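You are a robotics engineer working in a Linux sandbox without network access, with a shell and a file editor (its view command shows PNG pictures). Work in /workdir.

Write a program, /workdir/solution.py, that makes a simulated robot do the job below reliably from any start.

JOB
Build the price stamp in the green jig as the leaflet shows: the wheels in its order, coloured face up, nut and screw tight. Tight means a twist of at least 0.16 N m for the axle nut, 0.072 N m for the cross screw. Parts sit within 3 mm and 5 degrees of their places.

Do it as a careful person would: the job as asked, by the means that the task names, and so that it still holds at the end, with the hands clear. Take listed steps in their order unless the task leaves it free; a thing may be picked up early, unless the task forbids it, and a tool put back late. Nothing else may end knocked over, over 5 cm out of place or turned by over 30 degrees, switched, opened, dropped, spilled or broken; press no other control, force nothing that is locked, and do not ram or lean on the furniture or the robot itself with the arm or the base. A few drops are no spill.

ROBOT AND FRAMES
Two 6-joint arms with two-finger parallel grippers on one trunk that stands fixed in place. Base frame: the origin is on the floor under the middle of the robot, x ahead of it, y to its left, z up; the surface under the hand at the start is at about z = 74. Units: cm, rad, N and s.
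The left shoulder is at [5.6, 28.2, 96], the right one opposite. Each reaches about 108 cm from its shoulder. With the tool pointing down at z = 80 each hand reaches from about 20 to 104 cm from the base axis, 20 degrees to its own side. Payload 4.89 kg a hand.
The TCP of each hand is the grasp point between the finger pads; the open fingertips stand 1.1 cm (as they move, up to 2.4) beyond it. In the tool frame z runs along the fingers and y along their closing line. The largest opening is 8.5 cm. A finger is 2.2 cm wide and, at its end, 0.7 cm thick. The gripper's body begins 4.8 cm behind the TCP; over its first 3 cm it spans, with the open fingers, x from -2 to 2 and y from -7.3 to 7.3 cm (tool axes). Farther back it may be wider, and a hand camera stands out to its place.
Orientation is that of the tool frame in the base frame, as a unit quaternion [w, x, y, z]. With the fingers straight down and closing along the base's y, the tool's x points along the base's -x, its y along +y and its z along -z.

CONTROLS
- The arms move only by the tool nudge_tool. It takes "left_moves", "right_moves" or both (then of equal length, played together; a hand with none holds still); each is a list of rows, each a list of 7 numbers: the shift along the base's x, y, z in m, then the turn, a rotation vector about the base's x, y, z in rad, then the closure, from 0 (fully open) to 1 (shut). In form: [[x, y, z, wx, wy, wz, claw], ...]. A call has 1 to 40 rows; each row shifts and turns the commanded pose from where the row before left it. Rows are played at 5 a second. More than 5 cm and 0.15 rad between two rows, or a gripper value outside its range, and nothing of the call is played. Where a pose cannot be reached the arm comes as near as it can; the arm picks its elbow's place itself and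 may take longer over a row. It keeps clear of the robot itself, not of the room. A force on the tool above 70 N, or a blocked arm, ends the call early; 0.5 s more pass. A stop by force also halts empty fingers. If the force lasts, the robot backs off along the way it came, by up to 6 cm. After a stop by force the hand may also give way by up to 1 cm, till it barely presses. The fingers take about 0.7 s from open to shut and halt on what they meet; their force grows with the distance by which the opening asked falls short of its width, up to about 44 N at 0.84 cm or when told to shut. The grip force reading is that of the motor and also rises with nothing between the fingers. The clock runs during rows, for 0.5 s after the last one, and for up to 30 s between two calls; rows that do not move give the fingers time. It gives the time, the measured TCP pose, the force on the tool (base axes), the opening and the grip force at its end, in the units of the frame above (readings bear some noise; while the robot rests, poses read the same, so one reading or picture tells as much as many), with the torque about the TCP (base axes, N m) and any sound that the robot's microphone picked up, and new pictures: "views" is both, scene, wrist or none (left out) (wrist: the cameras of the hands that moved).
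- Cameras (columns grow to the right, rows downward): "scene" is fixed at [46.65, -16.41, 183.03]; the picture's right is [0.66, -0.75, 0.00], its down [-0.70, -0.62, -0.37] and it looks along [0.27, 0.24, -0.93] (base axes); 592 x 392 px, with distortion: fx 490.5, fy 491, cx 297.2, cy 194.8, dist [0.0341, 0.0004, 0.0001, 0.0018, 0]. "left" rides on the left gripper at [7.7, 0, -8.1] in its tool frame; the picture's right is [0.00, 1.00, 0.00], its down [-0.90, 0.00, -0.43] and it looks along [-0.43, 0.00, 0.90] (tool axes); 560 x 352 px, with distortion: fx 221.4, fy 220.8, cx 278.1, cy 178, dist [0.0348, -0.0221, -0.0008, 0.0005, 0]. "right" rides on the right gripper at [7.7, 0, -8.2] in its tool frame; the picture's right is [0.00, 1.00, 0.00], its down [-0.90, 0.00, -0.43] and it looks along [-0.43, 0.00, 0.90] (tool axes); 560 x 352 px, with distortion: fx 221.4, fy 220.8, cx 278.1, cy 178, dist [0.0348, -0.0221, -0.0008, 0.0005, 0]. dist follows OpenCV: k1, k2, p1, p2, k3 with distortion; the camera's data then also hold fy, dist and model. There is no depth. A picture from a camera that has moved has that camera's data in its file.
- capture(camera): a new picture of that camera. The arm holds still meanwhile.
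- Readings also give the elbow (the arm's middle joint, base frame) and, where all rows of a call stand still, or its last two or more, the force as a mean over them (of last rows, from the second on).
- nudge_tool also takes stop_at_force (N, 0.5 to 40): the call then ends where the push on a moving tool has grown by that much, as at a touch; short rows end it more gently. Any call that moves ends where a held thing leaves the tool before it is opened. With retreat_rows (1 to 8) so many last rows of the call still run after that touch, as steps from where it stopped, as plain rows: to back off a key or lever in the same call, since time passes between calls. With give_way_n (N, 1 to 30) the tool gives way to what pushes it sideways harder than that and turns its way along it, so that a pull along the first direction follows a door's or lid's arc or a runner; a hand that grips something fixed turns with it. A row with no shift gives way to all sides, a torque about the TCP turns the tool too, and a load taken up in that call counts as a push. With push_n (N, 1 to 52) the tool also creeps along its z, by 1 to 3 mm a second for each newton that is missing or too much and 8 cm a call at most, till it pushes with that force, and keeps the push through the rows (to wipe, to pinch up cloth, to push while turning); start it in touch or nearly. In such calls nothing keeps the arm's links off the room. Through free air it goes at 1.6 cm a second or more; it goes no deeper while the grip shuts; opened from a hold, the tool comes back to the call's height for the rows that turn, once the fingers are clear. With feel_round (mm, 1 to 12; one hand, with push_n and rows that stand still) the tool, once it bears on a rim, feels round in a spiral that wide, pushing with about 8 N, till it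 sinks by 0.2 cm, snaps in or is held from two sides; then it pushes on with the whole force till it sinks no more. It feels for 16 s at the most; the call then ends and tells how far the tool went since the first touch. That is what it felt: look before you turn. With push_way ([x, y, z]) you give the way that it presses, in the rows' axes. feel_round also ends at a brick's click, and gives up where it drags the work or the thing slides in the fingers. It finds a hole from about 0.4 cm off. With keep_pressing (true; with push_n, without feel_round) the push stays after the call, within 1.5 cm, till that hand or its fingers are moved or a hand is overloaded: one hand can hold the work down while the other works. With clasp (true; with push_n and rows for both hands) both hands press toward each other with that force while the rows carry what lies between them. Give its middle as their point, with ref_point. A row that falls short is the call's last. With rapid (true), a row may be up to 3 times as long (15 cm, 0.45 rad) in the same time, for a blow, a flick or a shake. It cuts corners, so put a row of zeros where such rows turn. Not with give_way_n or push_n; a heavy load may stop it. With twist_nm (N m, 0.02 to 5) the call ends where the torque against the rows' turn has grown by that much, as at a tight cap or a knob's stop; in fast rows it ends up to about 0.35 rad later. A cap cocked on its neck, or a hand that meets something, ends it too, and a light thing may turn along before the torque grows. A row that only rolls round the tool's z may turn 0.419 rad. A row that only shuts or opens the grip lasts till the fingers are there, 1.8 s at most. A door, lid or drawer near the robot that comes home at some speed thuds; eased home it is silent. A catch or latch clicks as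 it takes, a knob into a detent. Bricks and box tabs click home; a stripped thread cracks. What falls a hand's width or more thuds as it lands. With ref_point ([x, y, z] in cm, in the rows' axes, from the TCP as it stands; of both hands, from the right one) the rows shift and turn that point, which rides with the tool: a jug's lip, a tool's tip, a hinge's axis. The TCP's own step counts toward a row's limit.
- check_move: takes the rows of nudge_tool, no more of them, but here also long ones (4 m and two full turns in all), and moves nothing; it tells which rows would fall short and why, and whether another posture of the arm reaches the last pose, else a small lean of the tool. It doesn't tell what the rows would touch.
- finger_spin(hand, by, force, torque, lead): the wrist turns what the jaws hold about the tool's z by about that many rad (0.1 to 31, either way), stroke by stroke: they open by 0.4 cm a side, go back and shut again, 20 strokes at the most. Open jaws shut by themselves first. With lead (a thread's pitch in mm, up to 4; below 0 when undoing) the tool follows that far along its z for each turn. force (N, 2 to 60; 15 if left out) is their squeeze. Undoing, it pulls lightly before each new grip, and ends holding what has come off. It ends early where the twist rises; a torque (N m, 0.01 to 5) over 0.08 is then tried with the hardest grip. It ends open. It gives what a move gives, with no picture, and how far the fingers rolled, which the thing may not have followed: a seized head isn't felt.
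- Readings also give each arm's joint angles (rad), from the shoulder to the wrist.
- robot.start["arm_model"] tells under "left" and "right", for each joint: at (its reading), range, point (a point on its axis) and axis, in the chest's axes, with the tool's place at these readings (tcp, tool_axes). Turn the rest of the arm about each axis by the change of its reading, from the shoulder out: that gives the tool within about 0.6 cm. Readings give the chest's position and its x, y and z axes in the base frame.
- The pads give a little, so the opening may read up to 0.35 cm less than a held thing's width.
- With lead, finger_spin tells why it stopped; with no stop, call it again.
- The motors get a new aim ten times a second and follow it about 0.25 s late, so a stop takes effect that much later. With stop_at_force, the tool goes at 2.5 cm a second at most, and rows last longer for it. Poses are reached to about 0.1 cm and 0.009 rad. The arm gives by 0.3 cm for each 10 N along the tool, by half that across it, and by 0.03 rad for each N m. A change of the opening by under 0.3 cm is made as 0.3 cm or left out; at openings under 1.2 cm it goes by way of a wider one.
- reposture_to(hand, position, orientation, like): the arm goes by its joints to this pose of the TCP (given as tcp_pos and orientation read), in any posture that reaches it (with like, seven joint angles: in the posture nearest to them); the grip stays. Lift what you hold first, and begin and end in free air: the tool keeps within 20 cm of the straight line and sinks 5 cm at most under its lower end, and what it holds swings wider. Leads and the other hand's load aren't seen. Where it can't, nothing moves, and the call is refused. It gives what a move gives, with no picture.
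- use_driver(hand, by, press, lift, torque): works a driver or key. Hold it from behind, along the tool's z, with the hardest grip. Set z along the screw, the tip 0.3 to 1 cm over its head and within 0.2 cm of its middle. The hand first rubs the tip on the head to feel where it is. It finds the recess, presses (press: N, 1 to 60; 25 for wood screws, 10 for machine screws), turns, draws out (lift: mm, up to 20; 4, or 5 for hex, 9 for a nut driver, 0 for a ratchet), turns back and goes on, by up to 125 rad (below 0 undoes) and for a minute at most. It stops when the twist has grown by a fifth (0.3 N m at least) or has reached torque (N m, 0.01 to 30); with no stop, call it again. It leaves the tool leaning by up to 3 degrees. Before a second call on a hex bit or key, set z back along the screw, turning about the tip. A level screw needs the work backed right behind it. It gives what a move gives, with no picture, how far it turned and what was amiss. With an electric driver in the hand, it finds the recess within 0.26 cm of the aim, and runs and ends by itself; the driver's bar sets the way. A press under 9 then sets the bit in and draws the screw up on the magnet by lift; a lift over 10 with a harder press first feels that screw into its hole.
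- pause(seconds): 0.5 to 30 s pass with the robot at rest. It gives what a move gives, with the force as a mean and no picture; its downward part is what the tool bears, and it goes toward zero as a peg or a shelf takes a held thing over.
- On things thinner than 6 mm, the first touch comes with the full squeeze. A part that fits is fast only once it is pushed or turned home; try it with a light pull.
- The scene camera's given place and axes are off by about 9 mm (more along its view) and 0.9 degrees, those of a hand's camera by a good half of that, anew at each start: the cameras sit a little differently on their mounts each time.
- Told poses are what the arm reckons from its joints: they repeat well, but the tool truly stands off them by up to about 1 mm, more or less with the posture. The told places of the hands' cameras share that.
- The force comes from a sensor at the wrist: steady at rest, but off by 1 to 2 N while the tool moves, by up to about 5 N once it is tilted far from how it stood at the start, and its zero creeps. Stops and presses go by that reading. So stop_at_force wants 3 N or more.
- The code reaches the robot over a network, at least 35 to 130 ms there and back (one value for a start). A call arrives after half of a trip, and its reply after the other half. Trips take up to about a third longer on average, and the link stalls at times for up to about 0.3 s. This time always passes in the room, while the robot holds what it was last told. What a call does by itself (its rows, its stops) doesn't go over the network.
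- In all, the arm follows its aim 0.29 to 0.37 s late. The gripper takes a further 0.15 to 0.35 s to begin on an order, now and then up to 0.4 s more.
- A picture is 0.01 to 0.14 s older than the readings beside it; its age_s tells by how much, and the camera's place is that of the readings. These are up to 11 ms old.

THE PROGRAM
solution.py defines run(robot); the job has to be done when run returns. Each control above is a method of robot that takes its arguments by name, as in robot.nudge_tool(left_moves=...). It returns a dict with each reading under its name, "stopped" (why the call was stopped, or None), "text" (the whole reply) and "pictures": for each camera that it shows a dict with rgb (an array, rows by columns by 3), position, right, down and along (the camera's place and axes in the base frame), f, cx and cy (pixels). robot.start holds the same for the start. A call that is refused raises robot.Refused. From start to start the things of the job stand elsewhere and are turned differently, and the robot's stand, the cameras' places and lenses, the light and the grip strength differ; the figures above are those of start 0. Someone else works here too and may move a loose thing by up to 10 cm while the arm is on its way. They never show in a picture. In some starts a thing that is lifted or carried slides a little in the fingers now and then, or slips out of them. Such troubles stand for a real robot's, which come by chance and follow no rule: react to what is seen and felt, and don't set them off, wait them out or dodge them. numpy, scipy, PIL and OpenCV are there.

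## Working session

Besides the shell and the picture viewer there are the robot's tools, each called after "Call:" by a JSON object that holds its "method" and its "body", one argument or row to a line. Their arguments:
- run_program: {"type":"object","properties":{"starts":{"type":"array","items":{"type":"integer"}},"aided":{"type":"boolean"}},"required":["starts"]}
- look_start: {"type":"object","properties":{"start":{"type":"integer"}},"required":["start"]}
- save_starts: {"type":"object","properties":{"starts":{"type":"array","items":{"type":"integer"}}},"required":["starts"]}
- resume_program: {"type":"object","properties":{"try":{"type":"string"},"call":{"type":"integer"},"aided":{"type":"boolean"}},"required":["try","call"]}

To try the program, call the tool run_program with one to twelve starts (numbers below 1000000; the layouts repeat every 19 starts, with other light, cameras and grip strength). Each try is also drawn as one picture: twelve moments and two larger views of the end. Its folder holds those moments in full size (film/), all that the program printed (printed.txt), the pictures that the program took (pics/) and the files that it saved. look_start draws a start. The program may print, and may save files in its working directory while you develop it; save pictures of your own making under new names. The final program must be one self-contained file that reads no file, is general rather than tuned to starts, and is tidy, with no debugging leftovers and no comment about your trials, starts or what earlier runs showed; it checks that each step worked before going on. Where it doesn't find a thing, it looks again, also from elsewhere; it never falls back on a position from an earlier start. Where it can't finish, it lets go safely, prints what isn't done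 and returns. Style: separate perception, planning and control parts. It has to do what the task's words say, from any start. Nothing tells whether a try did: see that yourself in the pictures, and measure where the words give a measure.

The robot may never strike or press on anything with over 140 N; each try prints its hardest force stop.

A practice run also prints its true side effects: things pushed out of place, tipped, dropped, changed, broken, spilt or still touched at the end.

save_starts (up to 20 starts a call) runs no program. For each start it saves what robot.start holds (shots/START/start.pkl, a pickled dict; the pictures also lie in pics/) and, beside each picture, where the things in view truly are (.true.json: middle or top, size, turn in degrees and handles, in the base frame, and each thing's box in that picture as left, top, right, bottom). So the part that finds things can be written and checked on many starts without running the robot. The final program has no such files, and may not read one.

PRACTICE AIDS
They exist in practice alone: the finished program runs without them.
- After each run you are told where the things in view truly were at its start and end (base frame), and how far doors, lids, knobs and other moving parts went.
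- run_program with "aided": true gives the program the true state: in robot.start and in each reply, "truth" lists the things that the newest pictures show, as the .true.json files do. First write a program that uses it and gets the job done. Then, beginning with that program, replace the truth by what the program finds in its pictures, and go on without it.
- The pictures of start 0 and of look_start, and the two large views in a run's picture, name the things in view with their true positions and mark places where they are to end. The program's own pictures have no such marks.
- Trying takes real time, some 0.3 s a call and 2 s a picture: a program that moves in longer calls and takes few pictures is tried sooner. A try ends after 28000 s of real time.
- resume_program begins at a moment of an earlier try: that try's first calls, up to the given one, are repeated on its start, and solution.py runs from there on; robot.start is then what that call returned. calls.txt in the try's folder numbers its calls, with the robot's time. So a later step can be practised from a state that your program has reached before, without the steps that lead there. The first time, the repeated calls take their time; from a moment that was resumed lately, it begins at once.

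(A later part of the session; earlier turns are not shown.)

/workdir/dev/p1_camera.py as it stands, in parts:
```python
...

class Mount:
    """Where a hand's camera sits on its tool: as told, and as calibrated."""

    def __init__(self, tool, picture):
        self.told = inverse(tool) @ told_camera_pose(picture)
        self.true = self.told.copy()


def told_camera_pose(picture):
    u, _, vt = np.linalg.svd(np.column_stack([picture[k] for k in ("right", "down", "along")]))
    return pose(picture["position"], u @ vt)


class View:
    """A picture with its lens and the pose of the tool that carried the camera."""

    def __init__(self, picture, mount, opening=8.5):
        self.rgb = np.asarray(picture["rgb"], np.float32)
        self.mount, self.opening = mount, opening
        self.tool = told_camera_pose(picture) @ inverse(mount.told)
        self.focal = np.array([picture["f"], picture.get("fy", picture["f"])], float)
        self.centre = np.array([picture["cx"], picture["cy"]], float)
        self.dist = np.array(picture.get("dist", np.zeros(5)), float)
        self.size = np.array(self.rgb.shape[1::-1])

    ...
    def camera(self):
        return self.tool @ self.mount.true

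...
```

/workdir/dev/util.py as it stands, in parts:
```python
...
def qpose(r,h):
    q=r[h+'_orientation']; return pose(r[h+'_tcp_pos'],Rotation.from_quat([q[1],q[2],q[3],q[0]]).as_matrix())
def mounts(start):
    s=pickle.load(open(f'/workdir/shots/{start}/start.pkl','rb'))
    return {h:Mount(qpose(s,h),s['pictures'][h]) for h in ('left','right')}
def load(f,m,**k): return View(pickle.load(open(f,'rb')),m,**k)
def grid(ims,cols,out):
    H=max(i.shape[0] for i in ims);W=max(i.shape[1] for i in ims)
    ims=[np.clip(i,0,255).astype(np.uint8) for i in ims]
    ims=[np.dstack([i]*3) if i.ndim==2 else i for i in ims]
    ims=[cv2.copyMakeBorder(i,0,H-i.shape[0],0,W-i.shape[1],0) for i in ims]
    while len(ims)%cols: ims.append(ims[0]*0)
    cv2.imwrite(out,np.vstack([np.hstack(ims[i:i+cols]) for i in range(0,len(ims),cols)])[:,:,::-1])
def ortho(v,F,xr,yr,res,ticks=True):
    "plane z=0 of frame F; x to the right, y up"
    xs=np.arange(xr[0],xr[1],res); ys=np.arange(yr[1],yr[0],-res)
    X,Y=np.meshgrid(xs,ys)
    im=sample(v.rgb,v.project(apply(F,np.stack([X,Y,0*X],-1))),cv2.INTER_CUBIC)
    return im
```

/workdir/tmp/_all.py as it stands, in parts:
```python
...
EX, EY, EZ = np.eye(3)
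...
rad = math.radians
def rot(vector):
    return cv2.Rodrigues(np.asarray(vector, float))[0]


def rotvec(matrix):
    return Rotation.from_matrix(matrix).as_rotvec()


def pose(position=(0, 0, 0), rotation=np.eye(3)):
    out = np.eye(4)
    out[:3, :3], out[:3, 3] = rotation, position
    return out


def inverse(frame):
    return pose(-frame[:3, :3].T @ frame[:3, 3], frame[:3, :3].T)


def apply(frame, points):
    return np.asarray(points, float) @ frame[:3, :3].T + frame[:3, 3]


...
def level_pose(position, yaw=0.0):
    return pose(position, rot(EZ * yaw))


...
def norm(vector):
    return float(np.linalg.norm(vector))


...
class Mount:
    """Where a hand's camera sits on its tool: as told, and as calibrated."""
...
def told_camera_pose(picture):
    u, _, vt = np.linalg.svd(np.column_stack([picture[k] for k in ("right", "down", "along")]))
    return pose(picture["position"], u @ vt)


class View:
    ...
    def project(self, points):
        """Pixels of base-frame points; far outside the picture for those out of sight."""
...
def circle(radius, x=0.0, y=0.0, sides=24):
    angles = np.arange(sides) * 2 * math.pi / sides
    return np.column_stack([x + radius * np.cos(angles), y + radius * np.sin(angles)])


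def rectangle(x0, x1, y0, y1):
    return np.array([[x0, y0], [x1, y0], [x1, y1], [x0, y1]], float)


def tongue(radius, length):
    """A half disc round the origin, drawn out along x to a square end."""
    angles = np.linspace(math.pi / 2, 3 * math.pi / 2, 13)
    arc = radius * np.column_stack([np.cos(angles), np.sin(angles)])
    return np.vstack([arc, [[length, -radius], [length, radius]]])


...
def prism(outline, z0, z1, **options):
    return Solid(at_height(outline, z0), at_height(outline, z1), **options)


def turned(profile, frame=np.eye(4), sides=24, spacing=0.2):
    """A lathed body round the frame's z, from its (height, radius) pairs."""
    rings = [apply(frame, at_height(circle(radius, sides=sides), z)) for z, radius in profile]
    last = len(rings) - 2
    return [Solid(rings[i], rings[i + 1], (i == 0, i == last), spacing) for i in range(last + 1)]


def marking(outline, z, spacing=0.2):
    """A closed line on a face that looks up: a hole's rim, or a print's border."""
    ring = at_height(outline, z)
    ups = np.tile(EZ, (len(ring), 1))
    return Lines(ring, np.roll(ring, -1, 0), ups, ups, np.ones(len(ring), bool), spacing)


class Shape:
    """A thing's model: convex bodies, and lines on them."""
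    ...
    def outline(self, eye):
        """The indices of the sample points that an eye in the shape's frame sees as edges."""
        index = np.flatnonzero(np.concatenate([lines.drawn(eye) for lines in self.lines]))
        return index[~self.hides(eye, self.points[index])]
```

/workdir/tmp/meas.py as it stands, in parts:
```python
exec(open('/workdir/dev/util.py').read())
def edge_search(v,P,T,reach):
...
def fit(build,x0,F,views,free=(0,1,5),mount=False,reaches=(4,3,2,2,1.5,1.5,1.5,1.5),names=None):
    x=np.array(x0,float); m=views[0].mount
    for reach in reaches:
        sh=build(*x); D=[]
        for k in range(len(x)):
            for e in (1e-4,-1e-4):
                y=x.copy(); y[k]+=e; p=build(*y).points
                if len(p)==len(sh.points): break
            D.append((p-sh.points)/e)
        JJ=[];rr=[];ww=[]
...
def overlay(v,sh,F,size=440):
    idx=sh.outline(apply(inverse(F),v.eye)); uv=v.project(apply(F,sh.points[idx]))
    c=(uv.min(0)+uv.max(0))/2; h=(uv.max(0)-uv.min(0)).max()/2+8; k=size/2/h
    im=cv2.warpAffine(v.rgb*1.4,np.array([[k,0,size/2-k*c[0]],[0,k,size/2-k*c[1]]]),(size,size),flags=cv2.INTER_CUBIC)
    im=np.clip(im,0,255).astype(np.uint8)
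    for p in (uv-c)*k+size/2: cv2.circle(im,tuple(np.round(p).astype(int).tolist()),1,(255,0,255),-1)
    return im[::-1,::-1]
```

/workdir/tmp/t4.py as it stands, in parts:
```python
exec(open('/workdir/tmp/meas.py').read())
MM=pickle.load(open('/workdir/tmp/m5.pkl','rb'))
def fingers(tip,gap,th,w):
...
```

View /workdir/tmp/a.png

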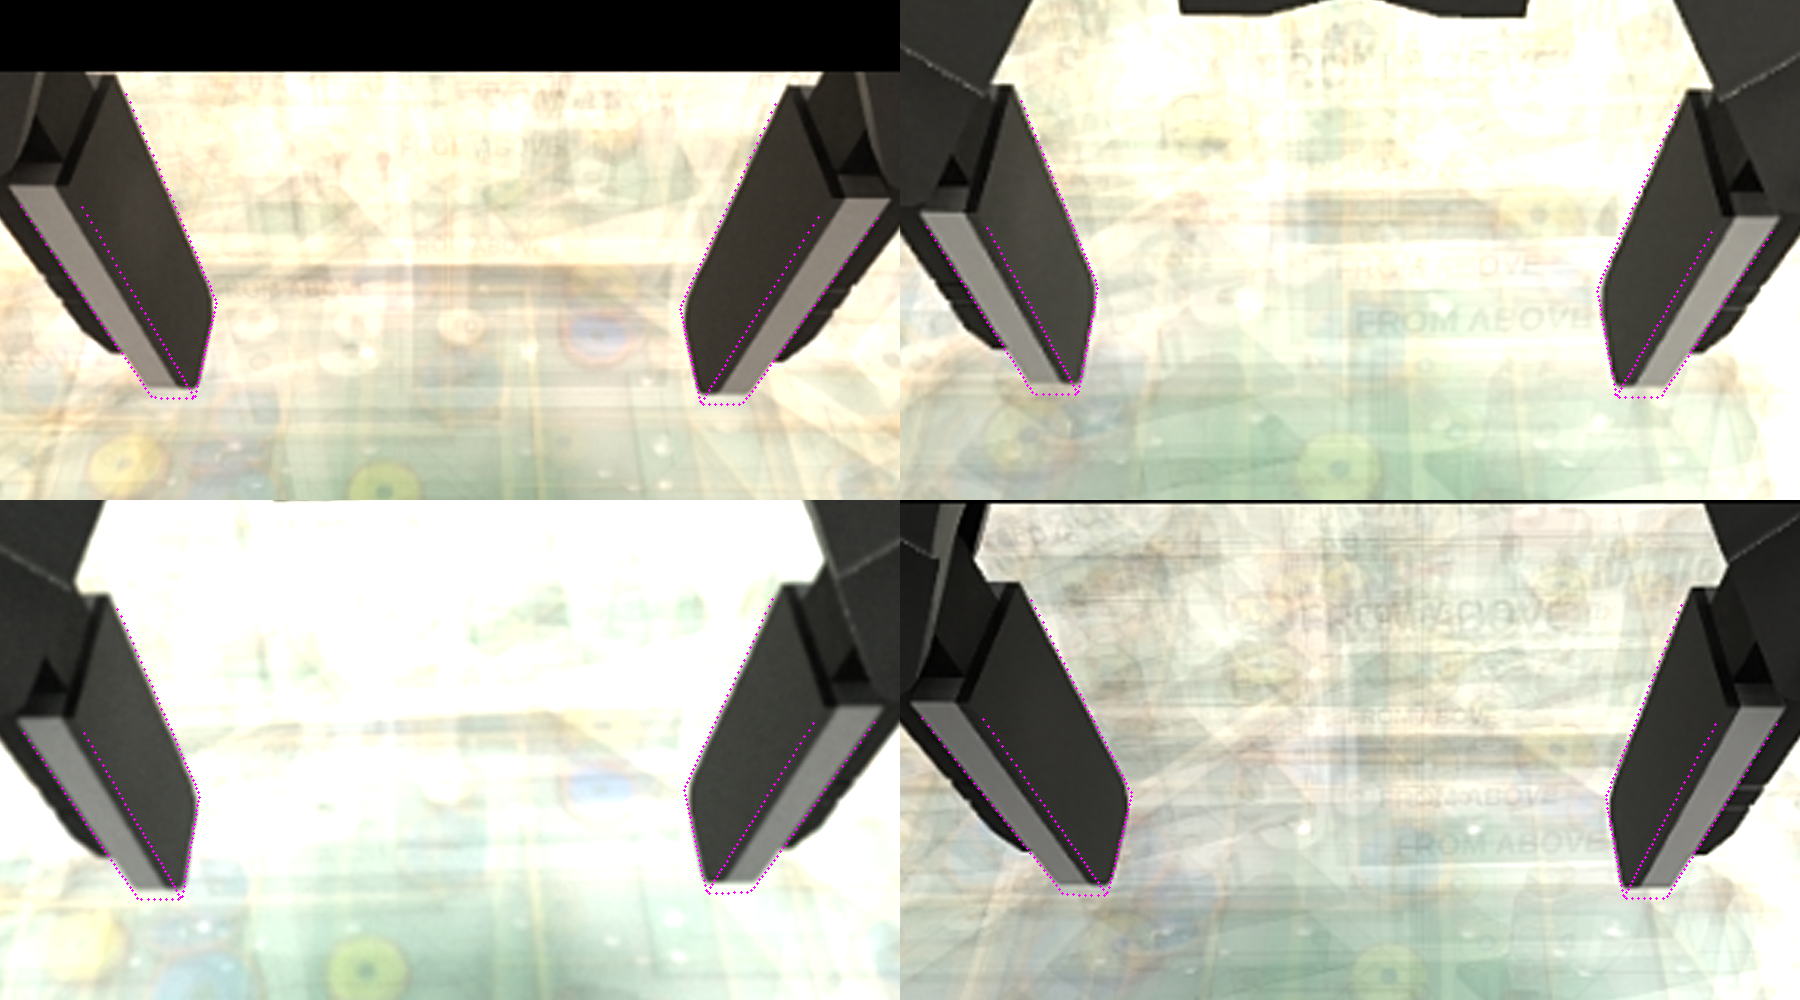

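```bash
cd /workdir; cat > tmp/t5.py <<'E'
exec(open('/workdir/tmp/meas.py').read())
for st in (0,19):
  R=f'/workdir/runs/005_start{st}/'; s=pickle.load(open(R+'start.pkl','rb'))
  for h in ('right','left'):
    m=Mount(qpose(s,h),s['pictures'][h]); print(st,h,'start',m.told[:3,3],np.degrees(rotvec(m.told[:3,:3])))
    for i in (0,2,3,6,10,11,12,13,15,16):
        d=pickle.load(open(R+f'{h[0]}j{i}.pkl','rb')); T=qpose(d['last'],h); t=inverse(T)@told_camera_pose(d)
        print('   ',i,t[:3,3],np.degrees(rotvec(t[:3,:3])), 'world off',T[:3,:3]@(t[:3,3]-[7.7,0,-8.1]))
E
python3 tmp/t5.py
```

```text
0 right start [ 7.81 -0.01 -8.15] [-19.916 -19.953  88.42 ]
    0 [ 7.79  -0.026 -8.12 ] [-19.906 -19.943  88.423] world off [-0.09  -0.026  0.02 ]
    2 [ 7.844 -0.024 -8.166] [-19.919 -19.999  88.423] world off [-0.144 -0.024  0.065]
    3 [ 7.827 -0.007 -8.161] [-19.899 -19.979  88.411] world off [-0.128 -0.008  0.061]
    6 [ 7.816 -0.056 -8.124] [-19.927 -19.98   88.372] world off [-0.116 -0.055  0.025]
    10 [ 7.839 -0.041 -8.134] [-19.836 -20.014  88.42 ] world off [-0.139 -0.041  0.034]
    11 [ 7.779  0.001 -8.225] [-19.881 -19.983  88.404] world off [-0.131  0.002  0.069]
    12 [ 7.809  0.081 -8.147] [-19.972 -19.968  88.379] world off [-0.134 -0.02   0.048]
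    13 [ 7.744  0.1   -8.164] [-19.998 -19.922  88.428] world off [-0.1   -0.044  0.064]
    15 [ 7.77  -0.078 -8.154] [-19.839 -20.052  88.37 ] world off [-0.105 -0.005  0.054]
    16 [ 7.633 -0.11  -8.158] [-19.977 -20.061  88.451] world off [-0.11  -0.067  0.058]
0 left start [ 7.65  0.14 -8.03] [-19.945 -19.976  88.374]
    0 [ 7.676  0.136 -8.064] [-19.964 -20.044  88.374] world off [ 0.024  0.136 -0.035]
    2 [ 7.644  0.196 -8.057] [-19.972 -19.887  88.424] world off [ 0.056  0.195 -0.044]
    3 [ 7.698  0.172 -8.033] [-19.94  -20.098  88.406] world off [ 0.001  0.172 -0.066]
    6 [ 7.676  0.154 -8.045] [-19.952 -19.974  88.399] world off [ 0.024  0.154 -0.055]
    10 [ 7.684  0.16  -8.05 ] [-19.912 -19.928  88.444] world off [ 0.008  0.16  -0.052]
    11 [ 7.709  0.138 -8.046] [-19.939 -19.932  88.395] world off [ 0.019  0.138 -0.051]
    12 [ 7.547  0.075 -8.047] [-19.981 -19.855  88.277] world off [ 0.055  0.161 -0.052]
    13 [ 7.553 -0.031 -8.049] [-20.028 -19.911  88.338] world off [ 0.032  0.147 -0.052]
    15 [ 7.784  0.115 -8.039] [-19.927 -20.079  88.536] world off [ 0.022  0.14  -0.061]
    16 [ 7.801 -0.006 -8.049] [-20.    -20.018  88.344] world off [-0.006  0.102 -0.051]
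19 right start [ 7.776  0.08  -8.164] [-19.995 -19.954  88.426]
    0 [ 7.802  0.058 -8.099] [-20.15  -19.94   88.438] world off [-0.102  0.058 -0.001]
    2 [ 7.785  0.041 -8.163] [-20.008 -19.873  88.46 ] world off [-0.085  0.042  0.062]
    3 [ 7.805  0.073 -8.172] [-20.015 -20.087  88.403] world off [-0.105  0.072  0.072]
    6 [ 7.799  0.083 -8.173] [-19.935 -19.954  88.418] world off [-0.099  0.082  0.074]
    10 [ 7.793  0.05  -8.129] [-20.055 -19.932  88.376] world off [-0.092  0.05   0.029]
    11 [ 7.758  0.091 -8.248] [-19.95  -20.068  88.43 ] world off [-0.125  0.092  0.099]
    12 [ 7.751  0.095 -8.116] [-19.957 -20.087  88.429] world off [-0.103  0.031  0.016]
    13 [ 7.65   0.135 -8.14 ] [-19.96  -20.128  88.392] world off [-0.135  0.05   0.04 ]
    15 [ 7.798 -0.019 -8.164] [-19.937 -19.999  88.342] world off [-0.083  0.056  0.064]
    16 [ 7.741 -0.1   -8.149] [-19.974 -19.908  88.452] world off [-0.1    0.041  0.049]
19 left start [ 7.602  0.064 -8.07 ] [-20.094 -19.987  88.427]
    0 [ 7.642  0.163 -7.959] [-19.996 -20.004  88.422] world off [ 0.058  0.163 -0.141]
    2 [ 7.593  0.113 -8.036] [-20.028 -19.86   88.313] world off [ 0.106  0.114 -0.065]
    3 [ 7.606  0.105 -8.015] [-20.075 -20.059  88.366] world off [ 0.094  0.105 -0.085]
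    6 [ 7.636  0.069 -8.084] [-19.939 -20.042  88.417] world off [ 0.064  0.069 -0.015]
    10 [ 7.623  0.07  -8.103] [-19.967 -19.899  88.417] world off [ 0.077  0.07  -0.009]
    11 [ 7.644  0.087 -7.986] [-19.955 -19.904  88.533] world off [ 0.105  0.087 -0.071]
    12 [ 7.562 -0.017 -8.084] [-20.059 -20.031  88.383] world off [ 0.11   0.085 -0.017]
    13 [ 7.597 -0.078 -8.062] [-19.954 -19.946  88.376] world off [ 0.078  0.103 -0.038]
    15 [ 7.668  0.142 -8.038] [-20.006 -19.872  88.364] world off [ 0.123  0.077 -0.063]
    16 [ 7.777  0.07  -8.042] [-19.9   -19.91   88.371] world off [ 0.07   0.077 -0.058]
```

```bash
cd /workdir; cat > tmp/t6.py <<'E'
exec(open('/workdir/tmp/meas.py').read())
def jig():
    x0,x1,w,hb,rx0,rx1,rw,hr,pr,pl,px0,px1,pw,ph,va,vb,vy,vr=[-4,14.0,4.2,.9,-2.45,7.06,2.45,1.18,1.595,6.2,9.35,10.27,1.18,2.95,-3.17,13.24,3.32,.39]
    return Shape([prism(rectangle(x0,x1,-w,w),0,hb,rims=(False,True)),prism(rectangle(rx0,rx1,-rw,rw),hb,hr,rims=(False,True)),prism(rectangle(px0,px1,-pw,pw),hb,ph,rims=(False,True))],
        [marking(tongue(pr,pl),hr)]+[marking(circle(vr,x,y,12),hb+.03) for x in(va,vb) for y in(-vy,vy)])
def fingers(tip,gap,th,w):
    return Shape([prism(rectangle(-w,w,gap,gap+th),tip-3.5,tip,rims=(False,True),spacing=.1),prism(rectangle(-w,w,-gap-th,-gap),tip-3.5,tip,rims=(False,True),spacing=.1)])
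MM=pickle.load(open('/workdir/tmp/m5.pkl','rb')); out={}
for st in (0,19):
  R=f'/workdir/runs/005_start{st}/'; s=pickle.load(open(R+'start.pkl','rb'))
  for h in ('right','left'):
   for mode in ('cam','tcp'):
    m=Mount(qpose(s,h),s['pictures'][h]); off=m.told[:3,3]-[7.7,0,-8.1]; m.told[:3,3]=[7.7,0,-8.1]; m.true=MM[st,h].copy(); m.true[:3,3]-=off
    V=[load(R+f'{h[0]}j{i}.pkl',m) for i in range(19)]
    F=level_pose([79.7,8.55,74],-np.pi/2)
    if mode=='tcp':
        for i,v in enumerate(V): v.tool[:3,3]=pickle.load(open(R+f'{h[0]}j{i}.pkl','rb'))['last'][h+'_tcp_pos']
    print('==',st,h,mode)
    F,_=fit(jig,[],F,V,free=(0,1,2,3,4,5),mount=True,reaches=(4,3,2,1.5,1.5,1.5))
    sh=jig(); o=[]
    for v in V:
        idx=sh.outline(apply(inverse(F),v.eye)); P=apply(F,sh.points[idx])
        tg,n,w=edge_search(v,P,sh.tangents[idx]@F[:3,:3].T,1.5); r=((tg-v.project(P))*n).sum(1); w=w/(1+(r/.4)**2)
        o.append(np.linalg.solve(n.T@(n*w[:,None])+1e-6*np.eye(2),n.T@(w*r)))
    print('per view rms px',np.sqrt(np.mean(np.array(o)**2,0))); out[st,h,mode]=m.true
    v=V[0]; v.rgb=np.mean([u.rgb for u in V],0); v.tool=np.eye(4)
    F,_=fit(lambda:fingers(1.07,4.255,.7,1.1),[],np.eye(4),[v],free=(0,1,2),reaches=(5,4,3,2,2))
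pickle.dump(out,open('/workdir/tmp/m6.pkl','wb'))
E
python3 tmp/t6.py
```

```text
== 0 right cam
pose [79.635  8.441 74.005] yaw -89.93 lean 0.22 rms 0.264 {}
  mount [ 0.059 -0.294  1.018] [ 0.294 -0.421 -0.553]
per view rms px [0.132 0.107]
pose [ 0.015 -0.009  0.046] yaw 0.00 lean 0.00 rms 0.391 {}
== 0 right tcp
pose [79.759  8.484 73.949] yaw -89.96 lean 0.30 rms 0.249 {}
  mount [ 0.067 -0.293  1.043] [ 0.278 -0.416 -0.534]
per view rms px [0.106 0.057]
pose [ 0.001 -0.002  0.067] yaw 0.00 lean 0.00 rms 0.393 {}
== 0 left cam
pose [79.81   8.654 73.989] yaw -89.97 lean 0.26 rms 0.265 {}
  mount [ 0.077  0.173 -1.175] [-0.214 -0.11  -0.259]
per view rms px [0.105 0.142]
pose [ 0.043 -0.002 -0.025] yaw 0.00 lean 0.00 rms 0.366 {}
== 0 left tcp
pose [79.806  8.503 74.051] yaw -89.97 lean 0.22 rms 0.253 {}
  mount [ 0.07   0.21  -1.181] [-0.181 -0.101 -0.272]
per view rms px [0.1   0.096]
pose [ 0.017 -0.006 -0.042] yaw 0.00 lean 0.00 rms 0.366 {}
== 19 right cam
pose [79.64   8.56  73.993] yaw -89.93 lean 0.26 rms 0.297 {}
  mount [ 0.233  0.289 -0.257] [0.134 0.542 0.519]
per view rms px [0.214 0.111]
pose [ 0.031  0.007 -0.075] yaw 0.00 lean 0.00 rms 0.416 {}
== 19 right tcp
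pose [79.734  8.513 73.871] yaw -89.97 lean 0.28 rms 0.284 {}
  mount [ 0.266  0.245 -0.189] [0.089 0.481 0.521]
per view rms px [0.087 0.094]
pose [ 0.036  0.027 -0.   ] yaw 0.00 lean 0.00 rms 0.417 {}
== 19 left cam
pose [79.793  8.65  73.683] yaw -89.93 lean 0.20 rms 0.284 {}
  mount [-0.595  0.005  0.581] [-0.292 -0.112 -0.367]
per view rms px [0.138 0.164]
pose [0.057 0.046 0.152] yaw 0.00 lean 0.00 rms 0.407 {}
== 19 left tcp
pose [79.71   8.574 73.797] yaw -89.93 lean 0.29 rms 0.249 {}
  mount [-0.646  0.027  0.549] [-0.302 -0.013 -0.322]
per view rms px [0.131 0.071]
pose [0.049 0.011 0.111] yaw 0.00 lean 0.00 rms 0.390 {}
```

```bash
cd /workdir; python3 - <<'E'
s=open('dev/p1_camera.py').read()
a=s.index('class Mount:'); b=s.index('        self.focal =')
s=s[:a]+'''class Mount:
    """Where a hand's camera sits on its tool: as told, and as calibrated."""

    def __init__(self, tool, picture):
        axes = tool[:3, :3].T @ camera_axes(picture)
        self.told = pose(tool[:3, :3].T @ (picture["position"] - tool[:3, 3]), axes)
        self.true = self.told.copy()


def camera_axes(picture):
    u, _, vt = np.linalg.svd(np.column_stack([picture[k] for k in ("right", "down", "along")]))
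    return u @ vt


class View:
    """A picture with its lens and the pose of the tool that carried the camera."""

    def __init__(self, picture, mount, tcp, opening):
        self.rgb = np.asarray(picture["rgb"], np.float32)
        self.mount, self.opening = mount, opening
        self.tool = pose(tcp, camera_axes(picture) @ mount.told[:3, :3].T)
'''+s[b:]
open('dev/p1_camera.py','w').write(s)
s=open('dev/util.py').read()
s=s.replace("def load(f,m,**k): return View(pickle.load(open(f,'rb')),m,**k)","""def load(f,m,h=None):
    d=pickle.load(open(f,'rb')); L=d['last']
    h=h or min(('left','right'),key=lambda h:norm(np.array(L[h+'_tcp_pos'])-d['position']))
    return View(d,m,L[h+'_tcp_pos'],L[h+'_opening'])""")
open('dev/util.py','w').write(s)
E
cat > tmp/t7.py <<'E'
exec(open('/workdir/tmp/meas.py').read())
M=mounts(0); MM=pickle.load(open('/workdir/tmp/m6.pkl','rb'))
for h in M: M[h].true=MM[0,h,'tcp']
R='/workdir/runs/003_start0/'; ims=[]
def axle(r,L,t,ar,ah,p0,p1,pr,ph):
    return Shape([prism(tongue(r,L),0,t,rims=(False,True)),prism(circle(ar),t,ah)]+[prism(circle(pr,p,0,12),t,ph,spacing=.1) for p in(p0,p1)])
V=[load(R+f'ra{i}.pkl',M['right']) for i in range(8)]
F=level_pose([66.3-2.3*np.cos(rad(71)),1.4-2.3*np.sin(rad(71)),73.95],rad(71))
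x=[1.5,6.1,.3,.4,8.5,3.7,5.3,.2,1.1]
F,_=fit(lambda:axle(*x),[],F,V); F,x=fit(axle,x,F,V); ims+=[overlay(V[i],axle(*x),F) for i in(0,4,5,6)]
def cover(r,L,t,hr,sx,sr):
    return Shape([prism(tongue(r,L),0,t,rims=(False,True))],[marking(circle(hr),t),marking(circle(sr,sx),t)])
V=[load(R+f'rc{i}.pkl',M['right']) for i in range(6)]
F=level_pose([72.3,-13.7,75.25],rad(-90)); x=[1.5,6.1,.4,.47,4.5,.3]
F,_=fit(lambda:cover(*x),[],F,V); F,x=fit(cover,x,F,V); ims+=[overlay(V[i],cover(*x),F) for i in(1,2)]
def wheel(r,t,fr,hr):
    return Shape([prism(circle(r,sides=10),0,t,rims=(False,True))],[marking(circle(fr),t),marking(circle(hr),t)])
V=[load(R+f'lw{i}.pkl',M['left']) for i in range(6)]
F=level_pose([54.4,20.3,74.05],rad(-22)); x=[2.05,.9,1.7,.45]
F,_=fit(lambda:wheel(*x),[],F,V); F,x=fit(wheel,x,F,V); ims+=[overlay(V[i],wheel(*x),F) for i in(1,2)]
def spacer(r,t,hr):
    return Shape([prism(circle(r),0,t,rims=(False,True))],[marking(circle(hr),t)])
V=[load(R+f'ls{i}.pkl',M['left']) for i in range(4)]
for y in (27.6,33.4):
    F=level_pose([86.4,y,75.35],0); x=[1.3,.4,.45]
    F,_=fit(lambda:spacer(*x),[],F,V); F,x=fit(spacer,x,F,V,free=(0,1)); 
ims+=[overlay(V[i],spacer(*x),F) for i in(1,2)]
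ALONG=pose((0,0,0),rot(EY*np.pi/2))
def block(a,w,H,hr,hz,r0,r1,r2,r3,r4,r5,r6,end):
    prof=[(a,r0),(2.4,r1),(3.4,r2),(4.6,r3),(5.8,r4),(6.8,r5),(end,r6)]
    return Shape([prism(rectangle(-a,a,-w,w),0,H)]+turned(prof,pose((0,0,hz),ALONG[:3,:3])),[marking(circle(hr),H)])
V=[load(R+f'rh{i}.pkl',M['right']) for i in range(7)]
Rm=rot(EZ*rad(143))@rot(EY*rad(18)); F=pose(np.array([78.2,-40.8,76.47])-Rm@[3.25,0,3.1],Rm)
x=[1.5,1.4,6.2,.25,3.1,.75,.5,.6,.95,1.25,1.3,.8,8.0]
F,_=fit(lambda:block(*x),[],F,V,free=range(6),reaches=(6,4,3,2)); F,x=fit(block,x,F,V,free=range(6)); ims+=[overlay(V[i],block(*x),F) for i in range(6)]
grid(ims,4,'/workdir/tmp/a.png')
E
python3 tmp/t7.py
```

```text
pose [65.553 -0.813 73.95 ] yaw 70.88 lean 0.00 rms 0.306 {}
pose [65.557 -0.806 73.95 ] yaw 70.78 lean 0.00 rms 0.249 {'r': 1.494, 'L': 6.093, 't': 0.321, 'ar': 0.393, 'ah': 8.27, 'p0': 3.522, 'p1': 5.127, 'pr': 0.249, 'ph': 1.127}
pose [ 72.247 -13.705  75.25 ] yaw -90.18 lean 0.00 rms 0.382 {}
pose [ 72.262 -13.723  75.25 ] yaw -90.12 lean 0.00 rms 0.273 {'r': 1.493, 'L': 6.096, 't': 0.338, 'hr': 0.442, 'sx': 4.304, 'sr': 0.288}
pose [54.33  20.337 74.05 ] yaw -20.29 lean 0.00 rms 0.392 {}
pose [54.371 20.337 74.05 ] yaw -6.55 lean 0.00 rms 0.302 {'r': 2.061, 't': 0.818, 'fr': 1.735, 'hr': 0.475}
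pose [86.344 27.603 75.35 ] yaw -3.00 lean 0.00 rms 0.255 {}
pose [86.372 27.59  75.35 ] yaw -3.00 lean 0.00 rms 0.178 {'r': 1.295, 't': 0.345, 'hr': 0.449}
pose [86.347 33.384 75.35 ] yaw -0.47 lean 0.00 rms 0.298 {}
pose [86.379 33.396 75.35 ] yaw -0.47 lean 0.00 rms 0.193 {'r': 1.307, 't': 0.329, 'hr': 0.449}
pose [ 81.344 -43.02   74.318] yaw 143.77 lean 16.84 rms 0.611 {}Traceback (most recent call last):
  File "/workdir/tmp/t7.py", line 35, in <module>
    F,_=fit(lambda:block(*x),[],F,V,free=range(6),reaches=(6,4,3,2)); F,x=fit(block,x,F,V,free=range(6)); ims+=[overlay(V[i],block(*x),F) for i in range(6)]
                                                                          ~~~^^^^^^^^^^^^^^^^^^^^^^^^^^^
  File "<string>", line 22, in fit
ValueError: operands could not be broadcast together with shapes (1109,3) (1111,3) 
```

View /workdir/tmp/a.png

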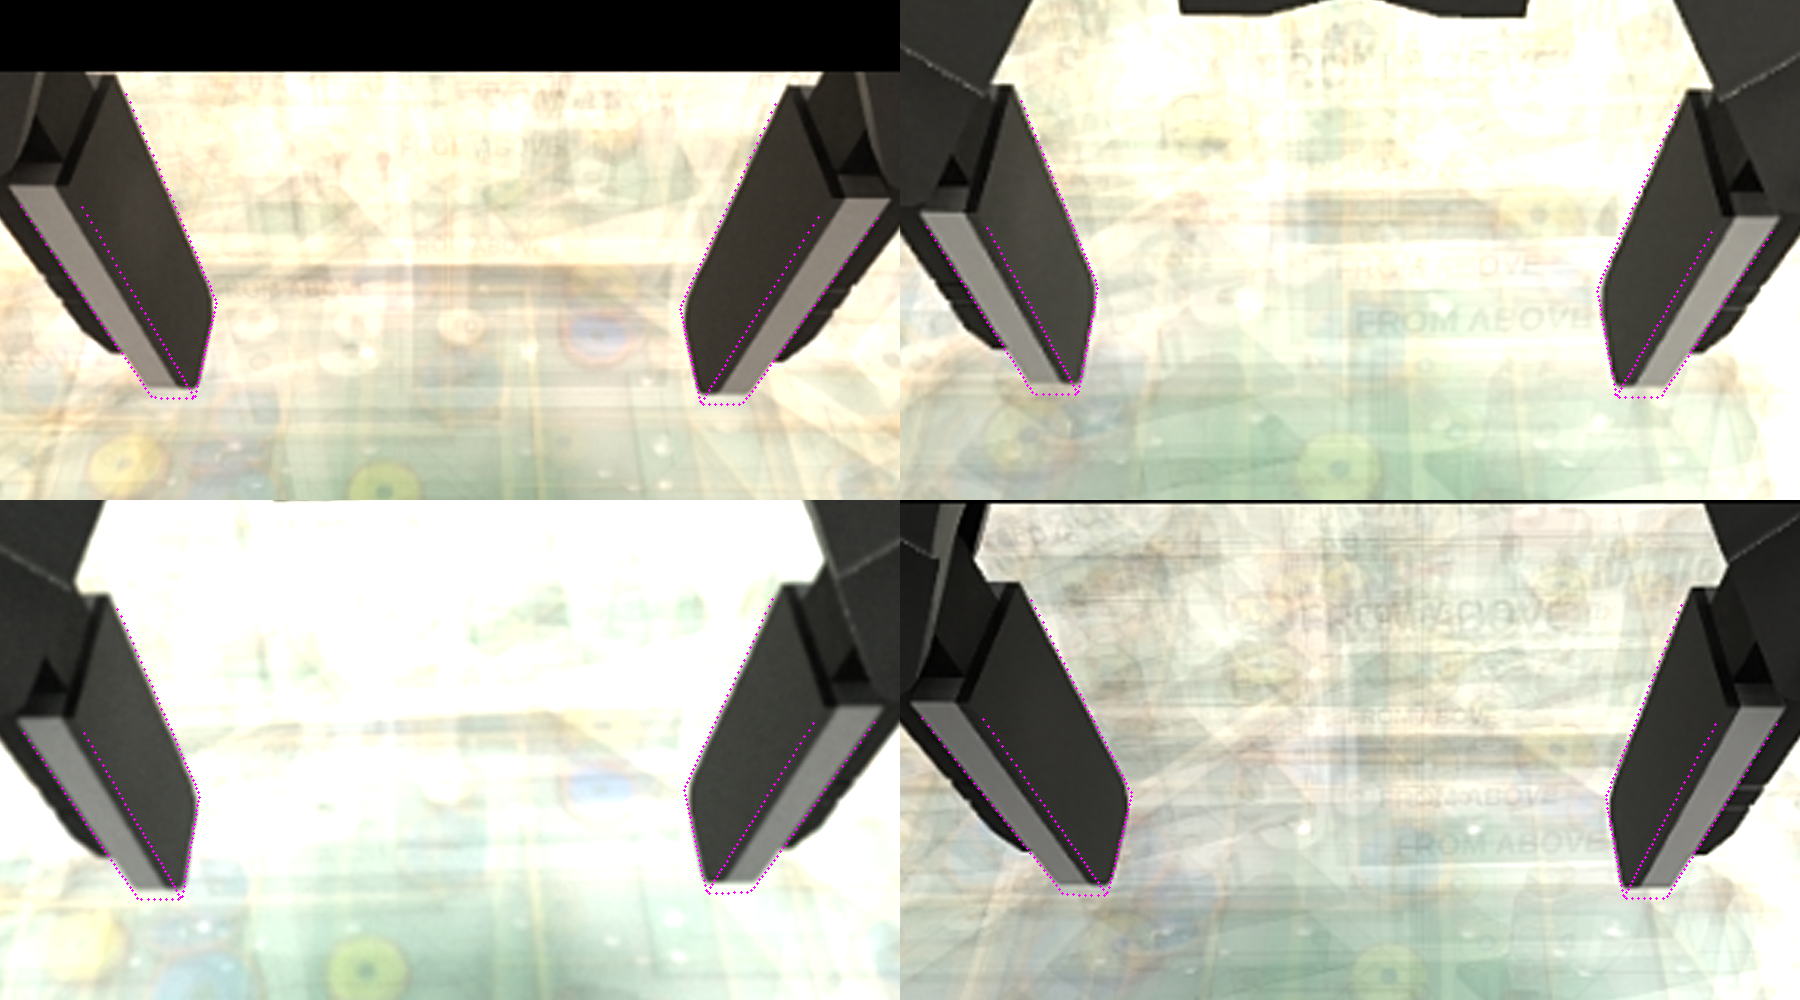

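```bash
cd /workdir; sed -i 's/x=np.array(x0,float); m=/x=np.array(x0,float)+np.random.RandomState(0).rand(len(x0))*.003; m=/' tmp/meas.py; sed -i 's/x=\[1.5,1.4,6.2,.25,3.1,/x=[1.41,1.4,6.2,.25,3.1,/; s/rad(-22))/rad(-4))/; s/def block(a,w,H,hr,hz,r0,r1,r2,r3,r4,r5,r6,end)/def block(a,w,H,hr,hz,r0,r1,r2,r3,r4,r5,r6,end)/' tmp/t7.py; python3 tmp/t7.py | tail -8
```

```text
pose [54.339 20.325 74.05 ] yaw -4.41 lean 0.00 rms 0.349 {}
pose [54.369 20.336 74.05 ] yaw -4.42 lean 0.00 rms 0.259 {'r': 2.062, 't': 0.818, 'fr': 1.735, 'hr': 0.475}
pose [86.344 27.603 75.35 ] yaw -3.00 lean 0.00 rms 0.255 {}
pose [86.372 27.59  75.35 ] yaw -3.00 lean 0.00 rms 0.178 {'r': 1.295, 't': 0.345, 'hr': 0.449}
pose [86.347 33.384 75.35 ] yaw -0.47 lean 0.00 rms 0.298 {}
pose [86.379 33.396 75.35 ] yaw -0.47 lean 0.00 rms 0.193 {'r': 1.306, 't': 0.329, 'hr': 0.449}
pose [ 81.377 -43.151  74.375] yaw 143.27 lean 17.11 rms 0.666 {}
pose [ 81.326 -43.16   74.413] yaw 142.99 lean 17.65 rms 0.256 {'a': 1.595, 'w': 1.298, 'H': 6.134, 'hr': 0.239, 'hz': 3.085, 'r0': 0.905, 'r1': 0.684, 'r2': 0.562, 'r3': 0.934, 'r4': 1.355, 'r5': 1.353, 'r6': 1.113, 'end': 7.607}
```

View /workdir/tmp/a.png

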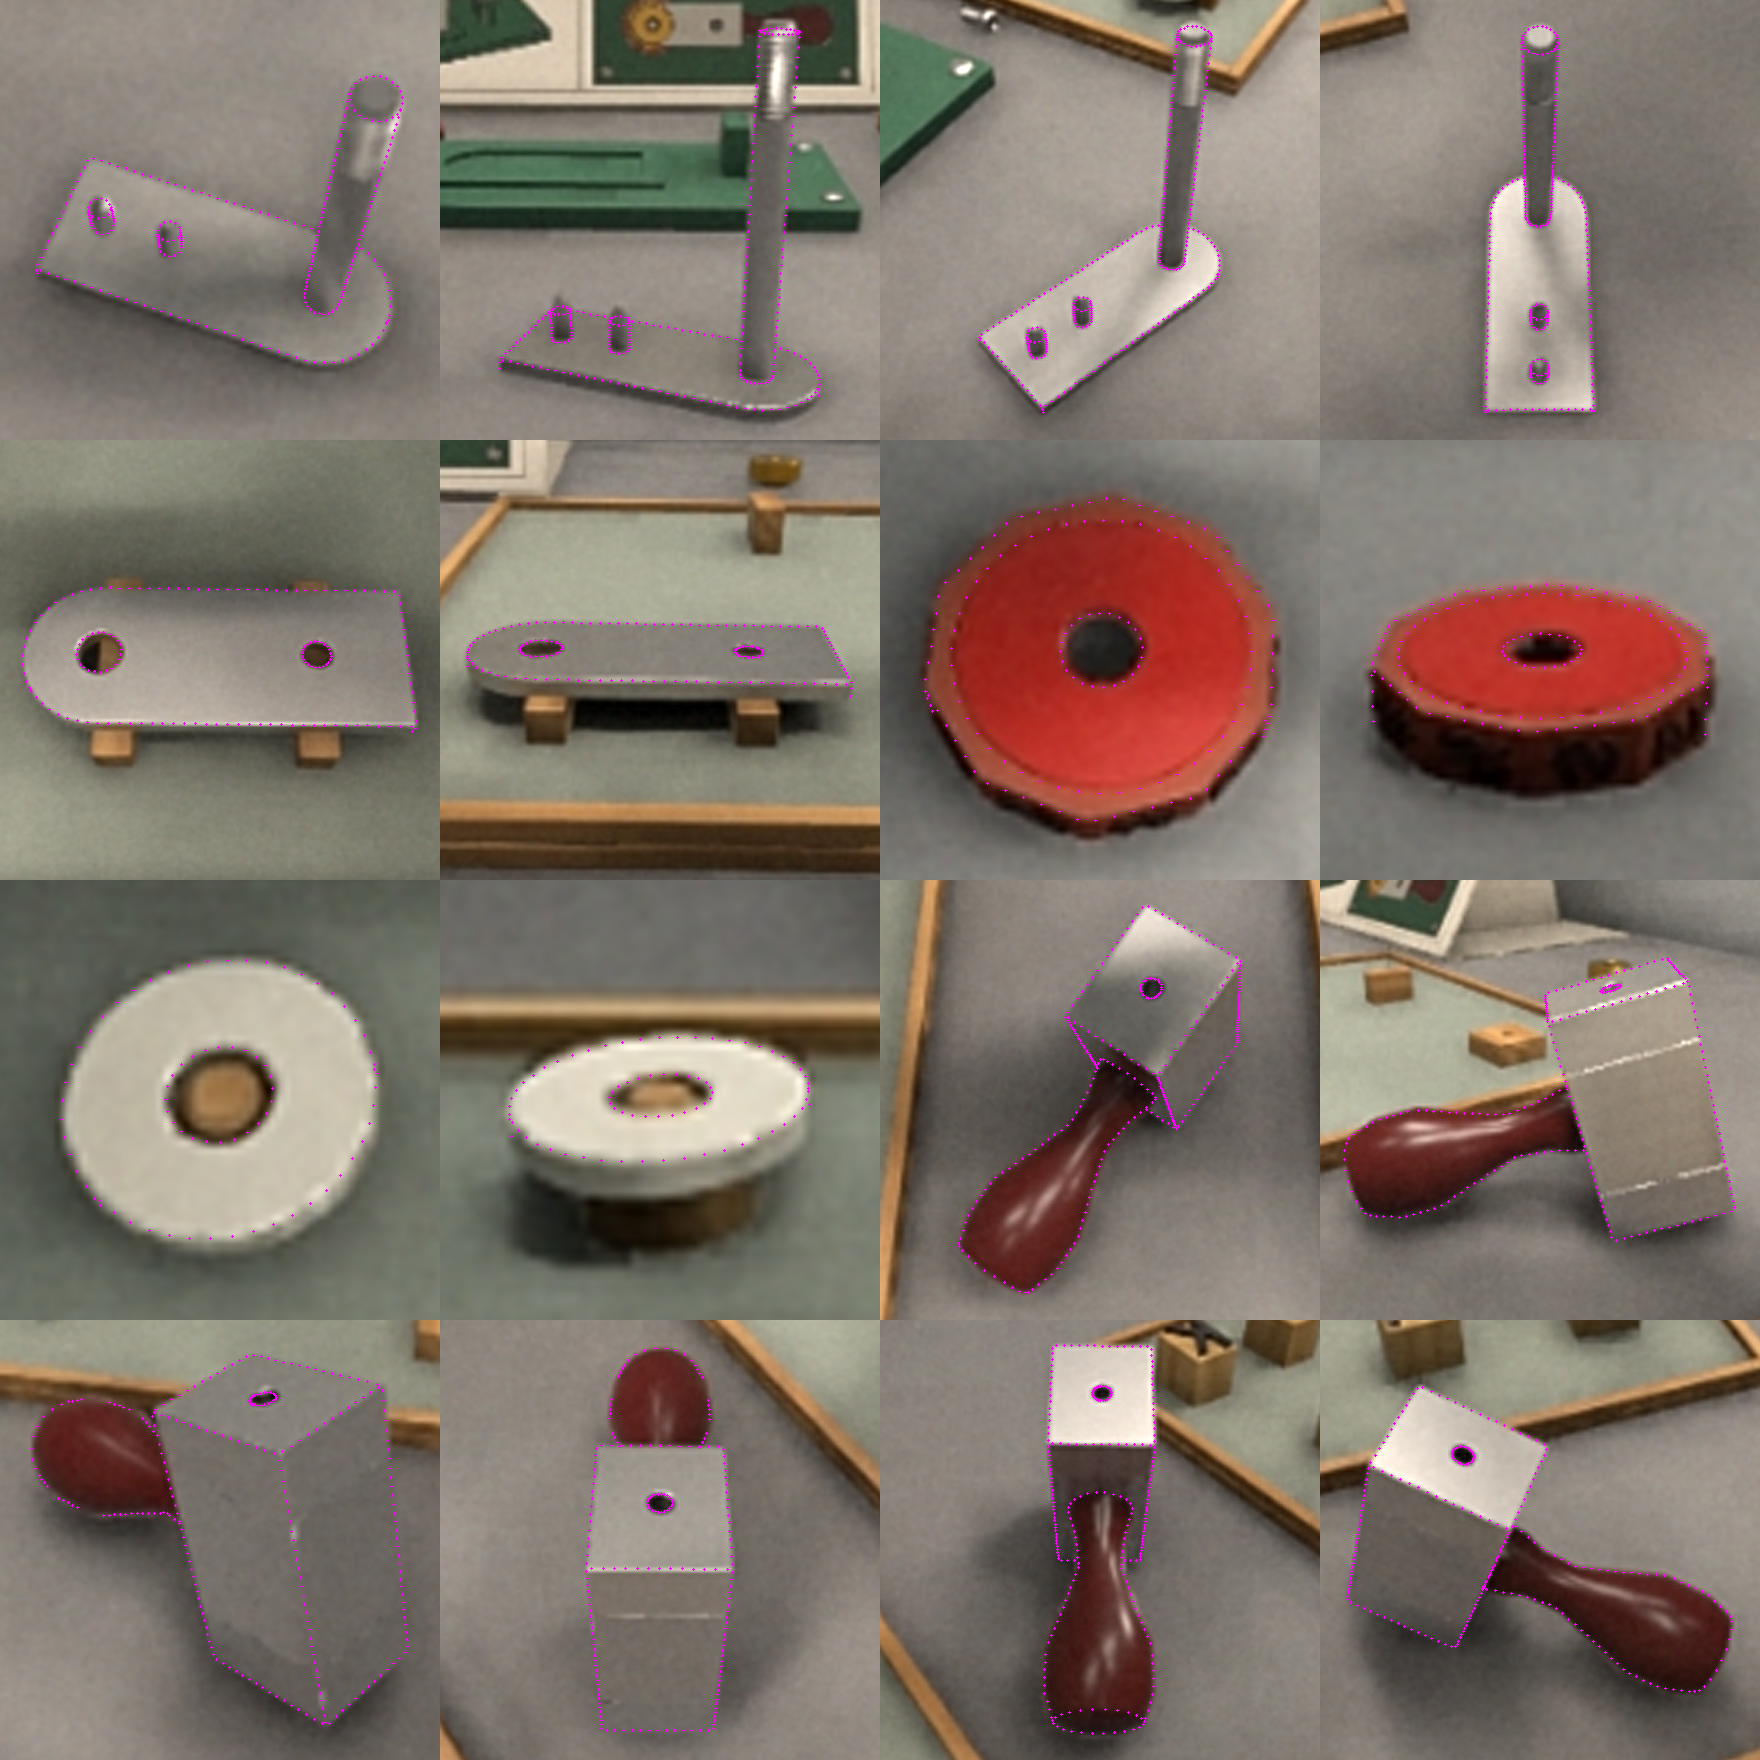

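```bash
cd /workdir; cat > tmp/t8.py <<'E'
exec(open('/workdir/dev/util.py').read())
ims=[]
for st in (1,2,5,8,11,14):
    s=pickle.load(open(f'/workdir/shots/{st}/start.pkl','rb'))
    for cam in ('left','scene'):
        p=s['pictures'][cam]; T=pose(p['position'],camera_axes(p)); v=View(p,Mount(T,p),p['position'],8.5)
        im=np.clip(1.7*ortho(v,level_pose([0,0,74],-np.pi/2),(-95,55),(25,135),.25),0,255).astype(np.uint8)
        for y in range(-50,96,10): cv2.line(im,(int((95-y)*4),0),(int((95-y)*4),8),(255,255,0)); cv2.putText(im,str(y),(int((95-y)*4)-8,20),0,.35,(255,255,0))
        for x in range(30,136,10): cv2.line(im,(0,int((135-x)*4)),(8,int((135-x)*4)),(255,255,0)); cv2.putText(im,str(x),(10,int((135-x)*4)+4),0,.35,(255,255,0))
        cv2.putText(im,str(st),(500,420),0,1,(255,255,0)); ims.append(im)
grid(ims,3,'/workdir/tmp/a.png')
for st in range(19):
    seen={}
    for f in glob.glob(f'/workdir/shots/{st}/pics/*.true.json'):
        for t in json.load(open(f))['things']:
            if 'leaflet' in t['name'] or 'jig' in t['name']: seen[t['name']]=(t['centre'],t['size'],t['yaw'])
    print(st,seen)
E
python3 tmp/t8.py
```

```text
0 {}
1 {}
2 {}
3 {}
4 {}
5 {}
6 {}
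7 {}
8 {}
9 {}
10 {}
11 {}
12 {}
13 {}
14 {}
15 {}
16 {}
17 {}
18 {}
```

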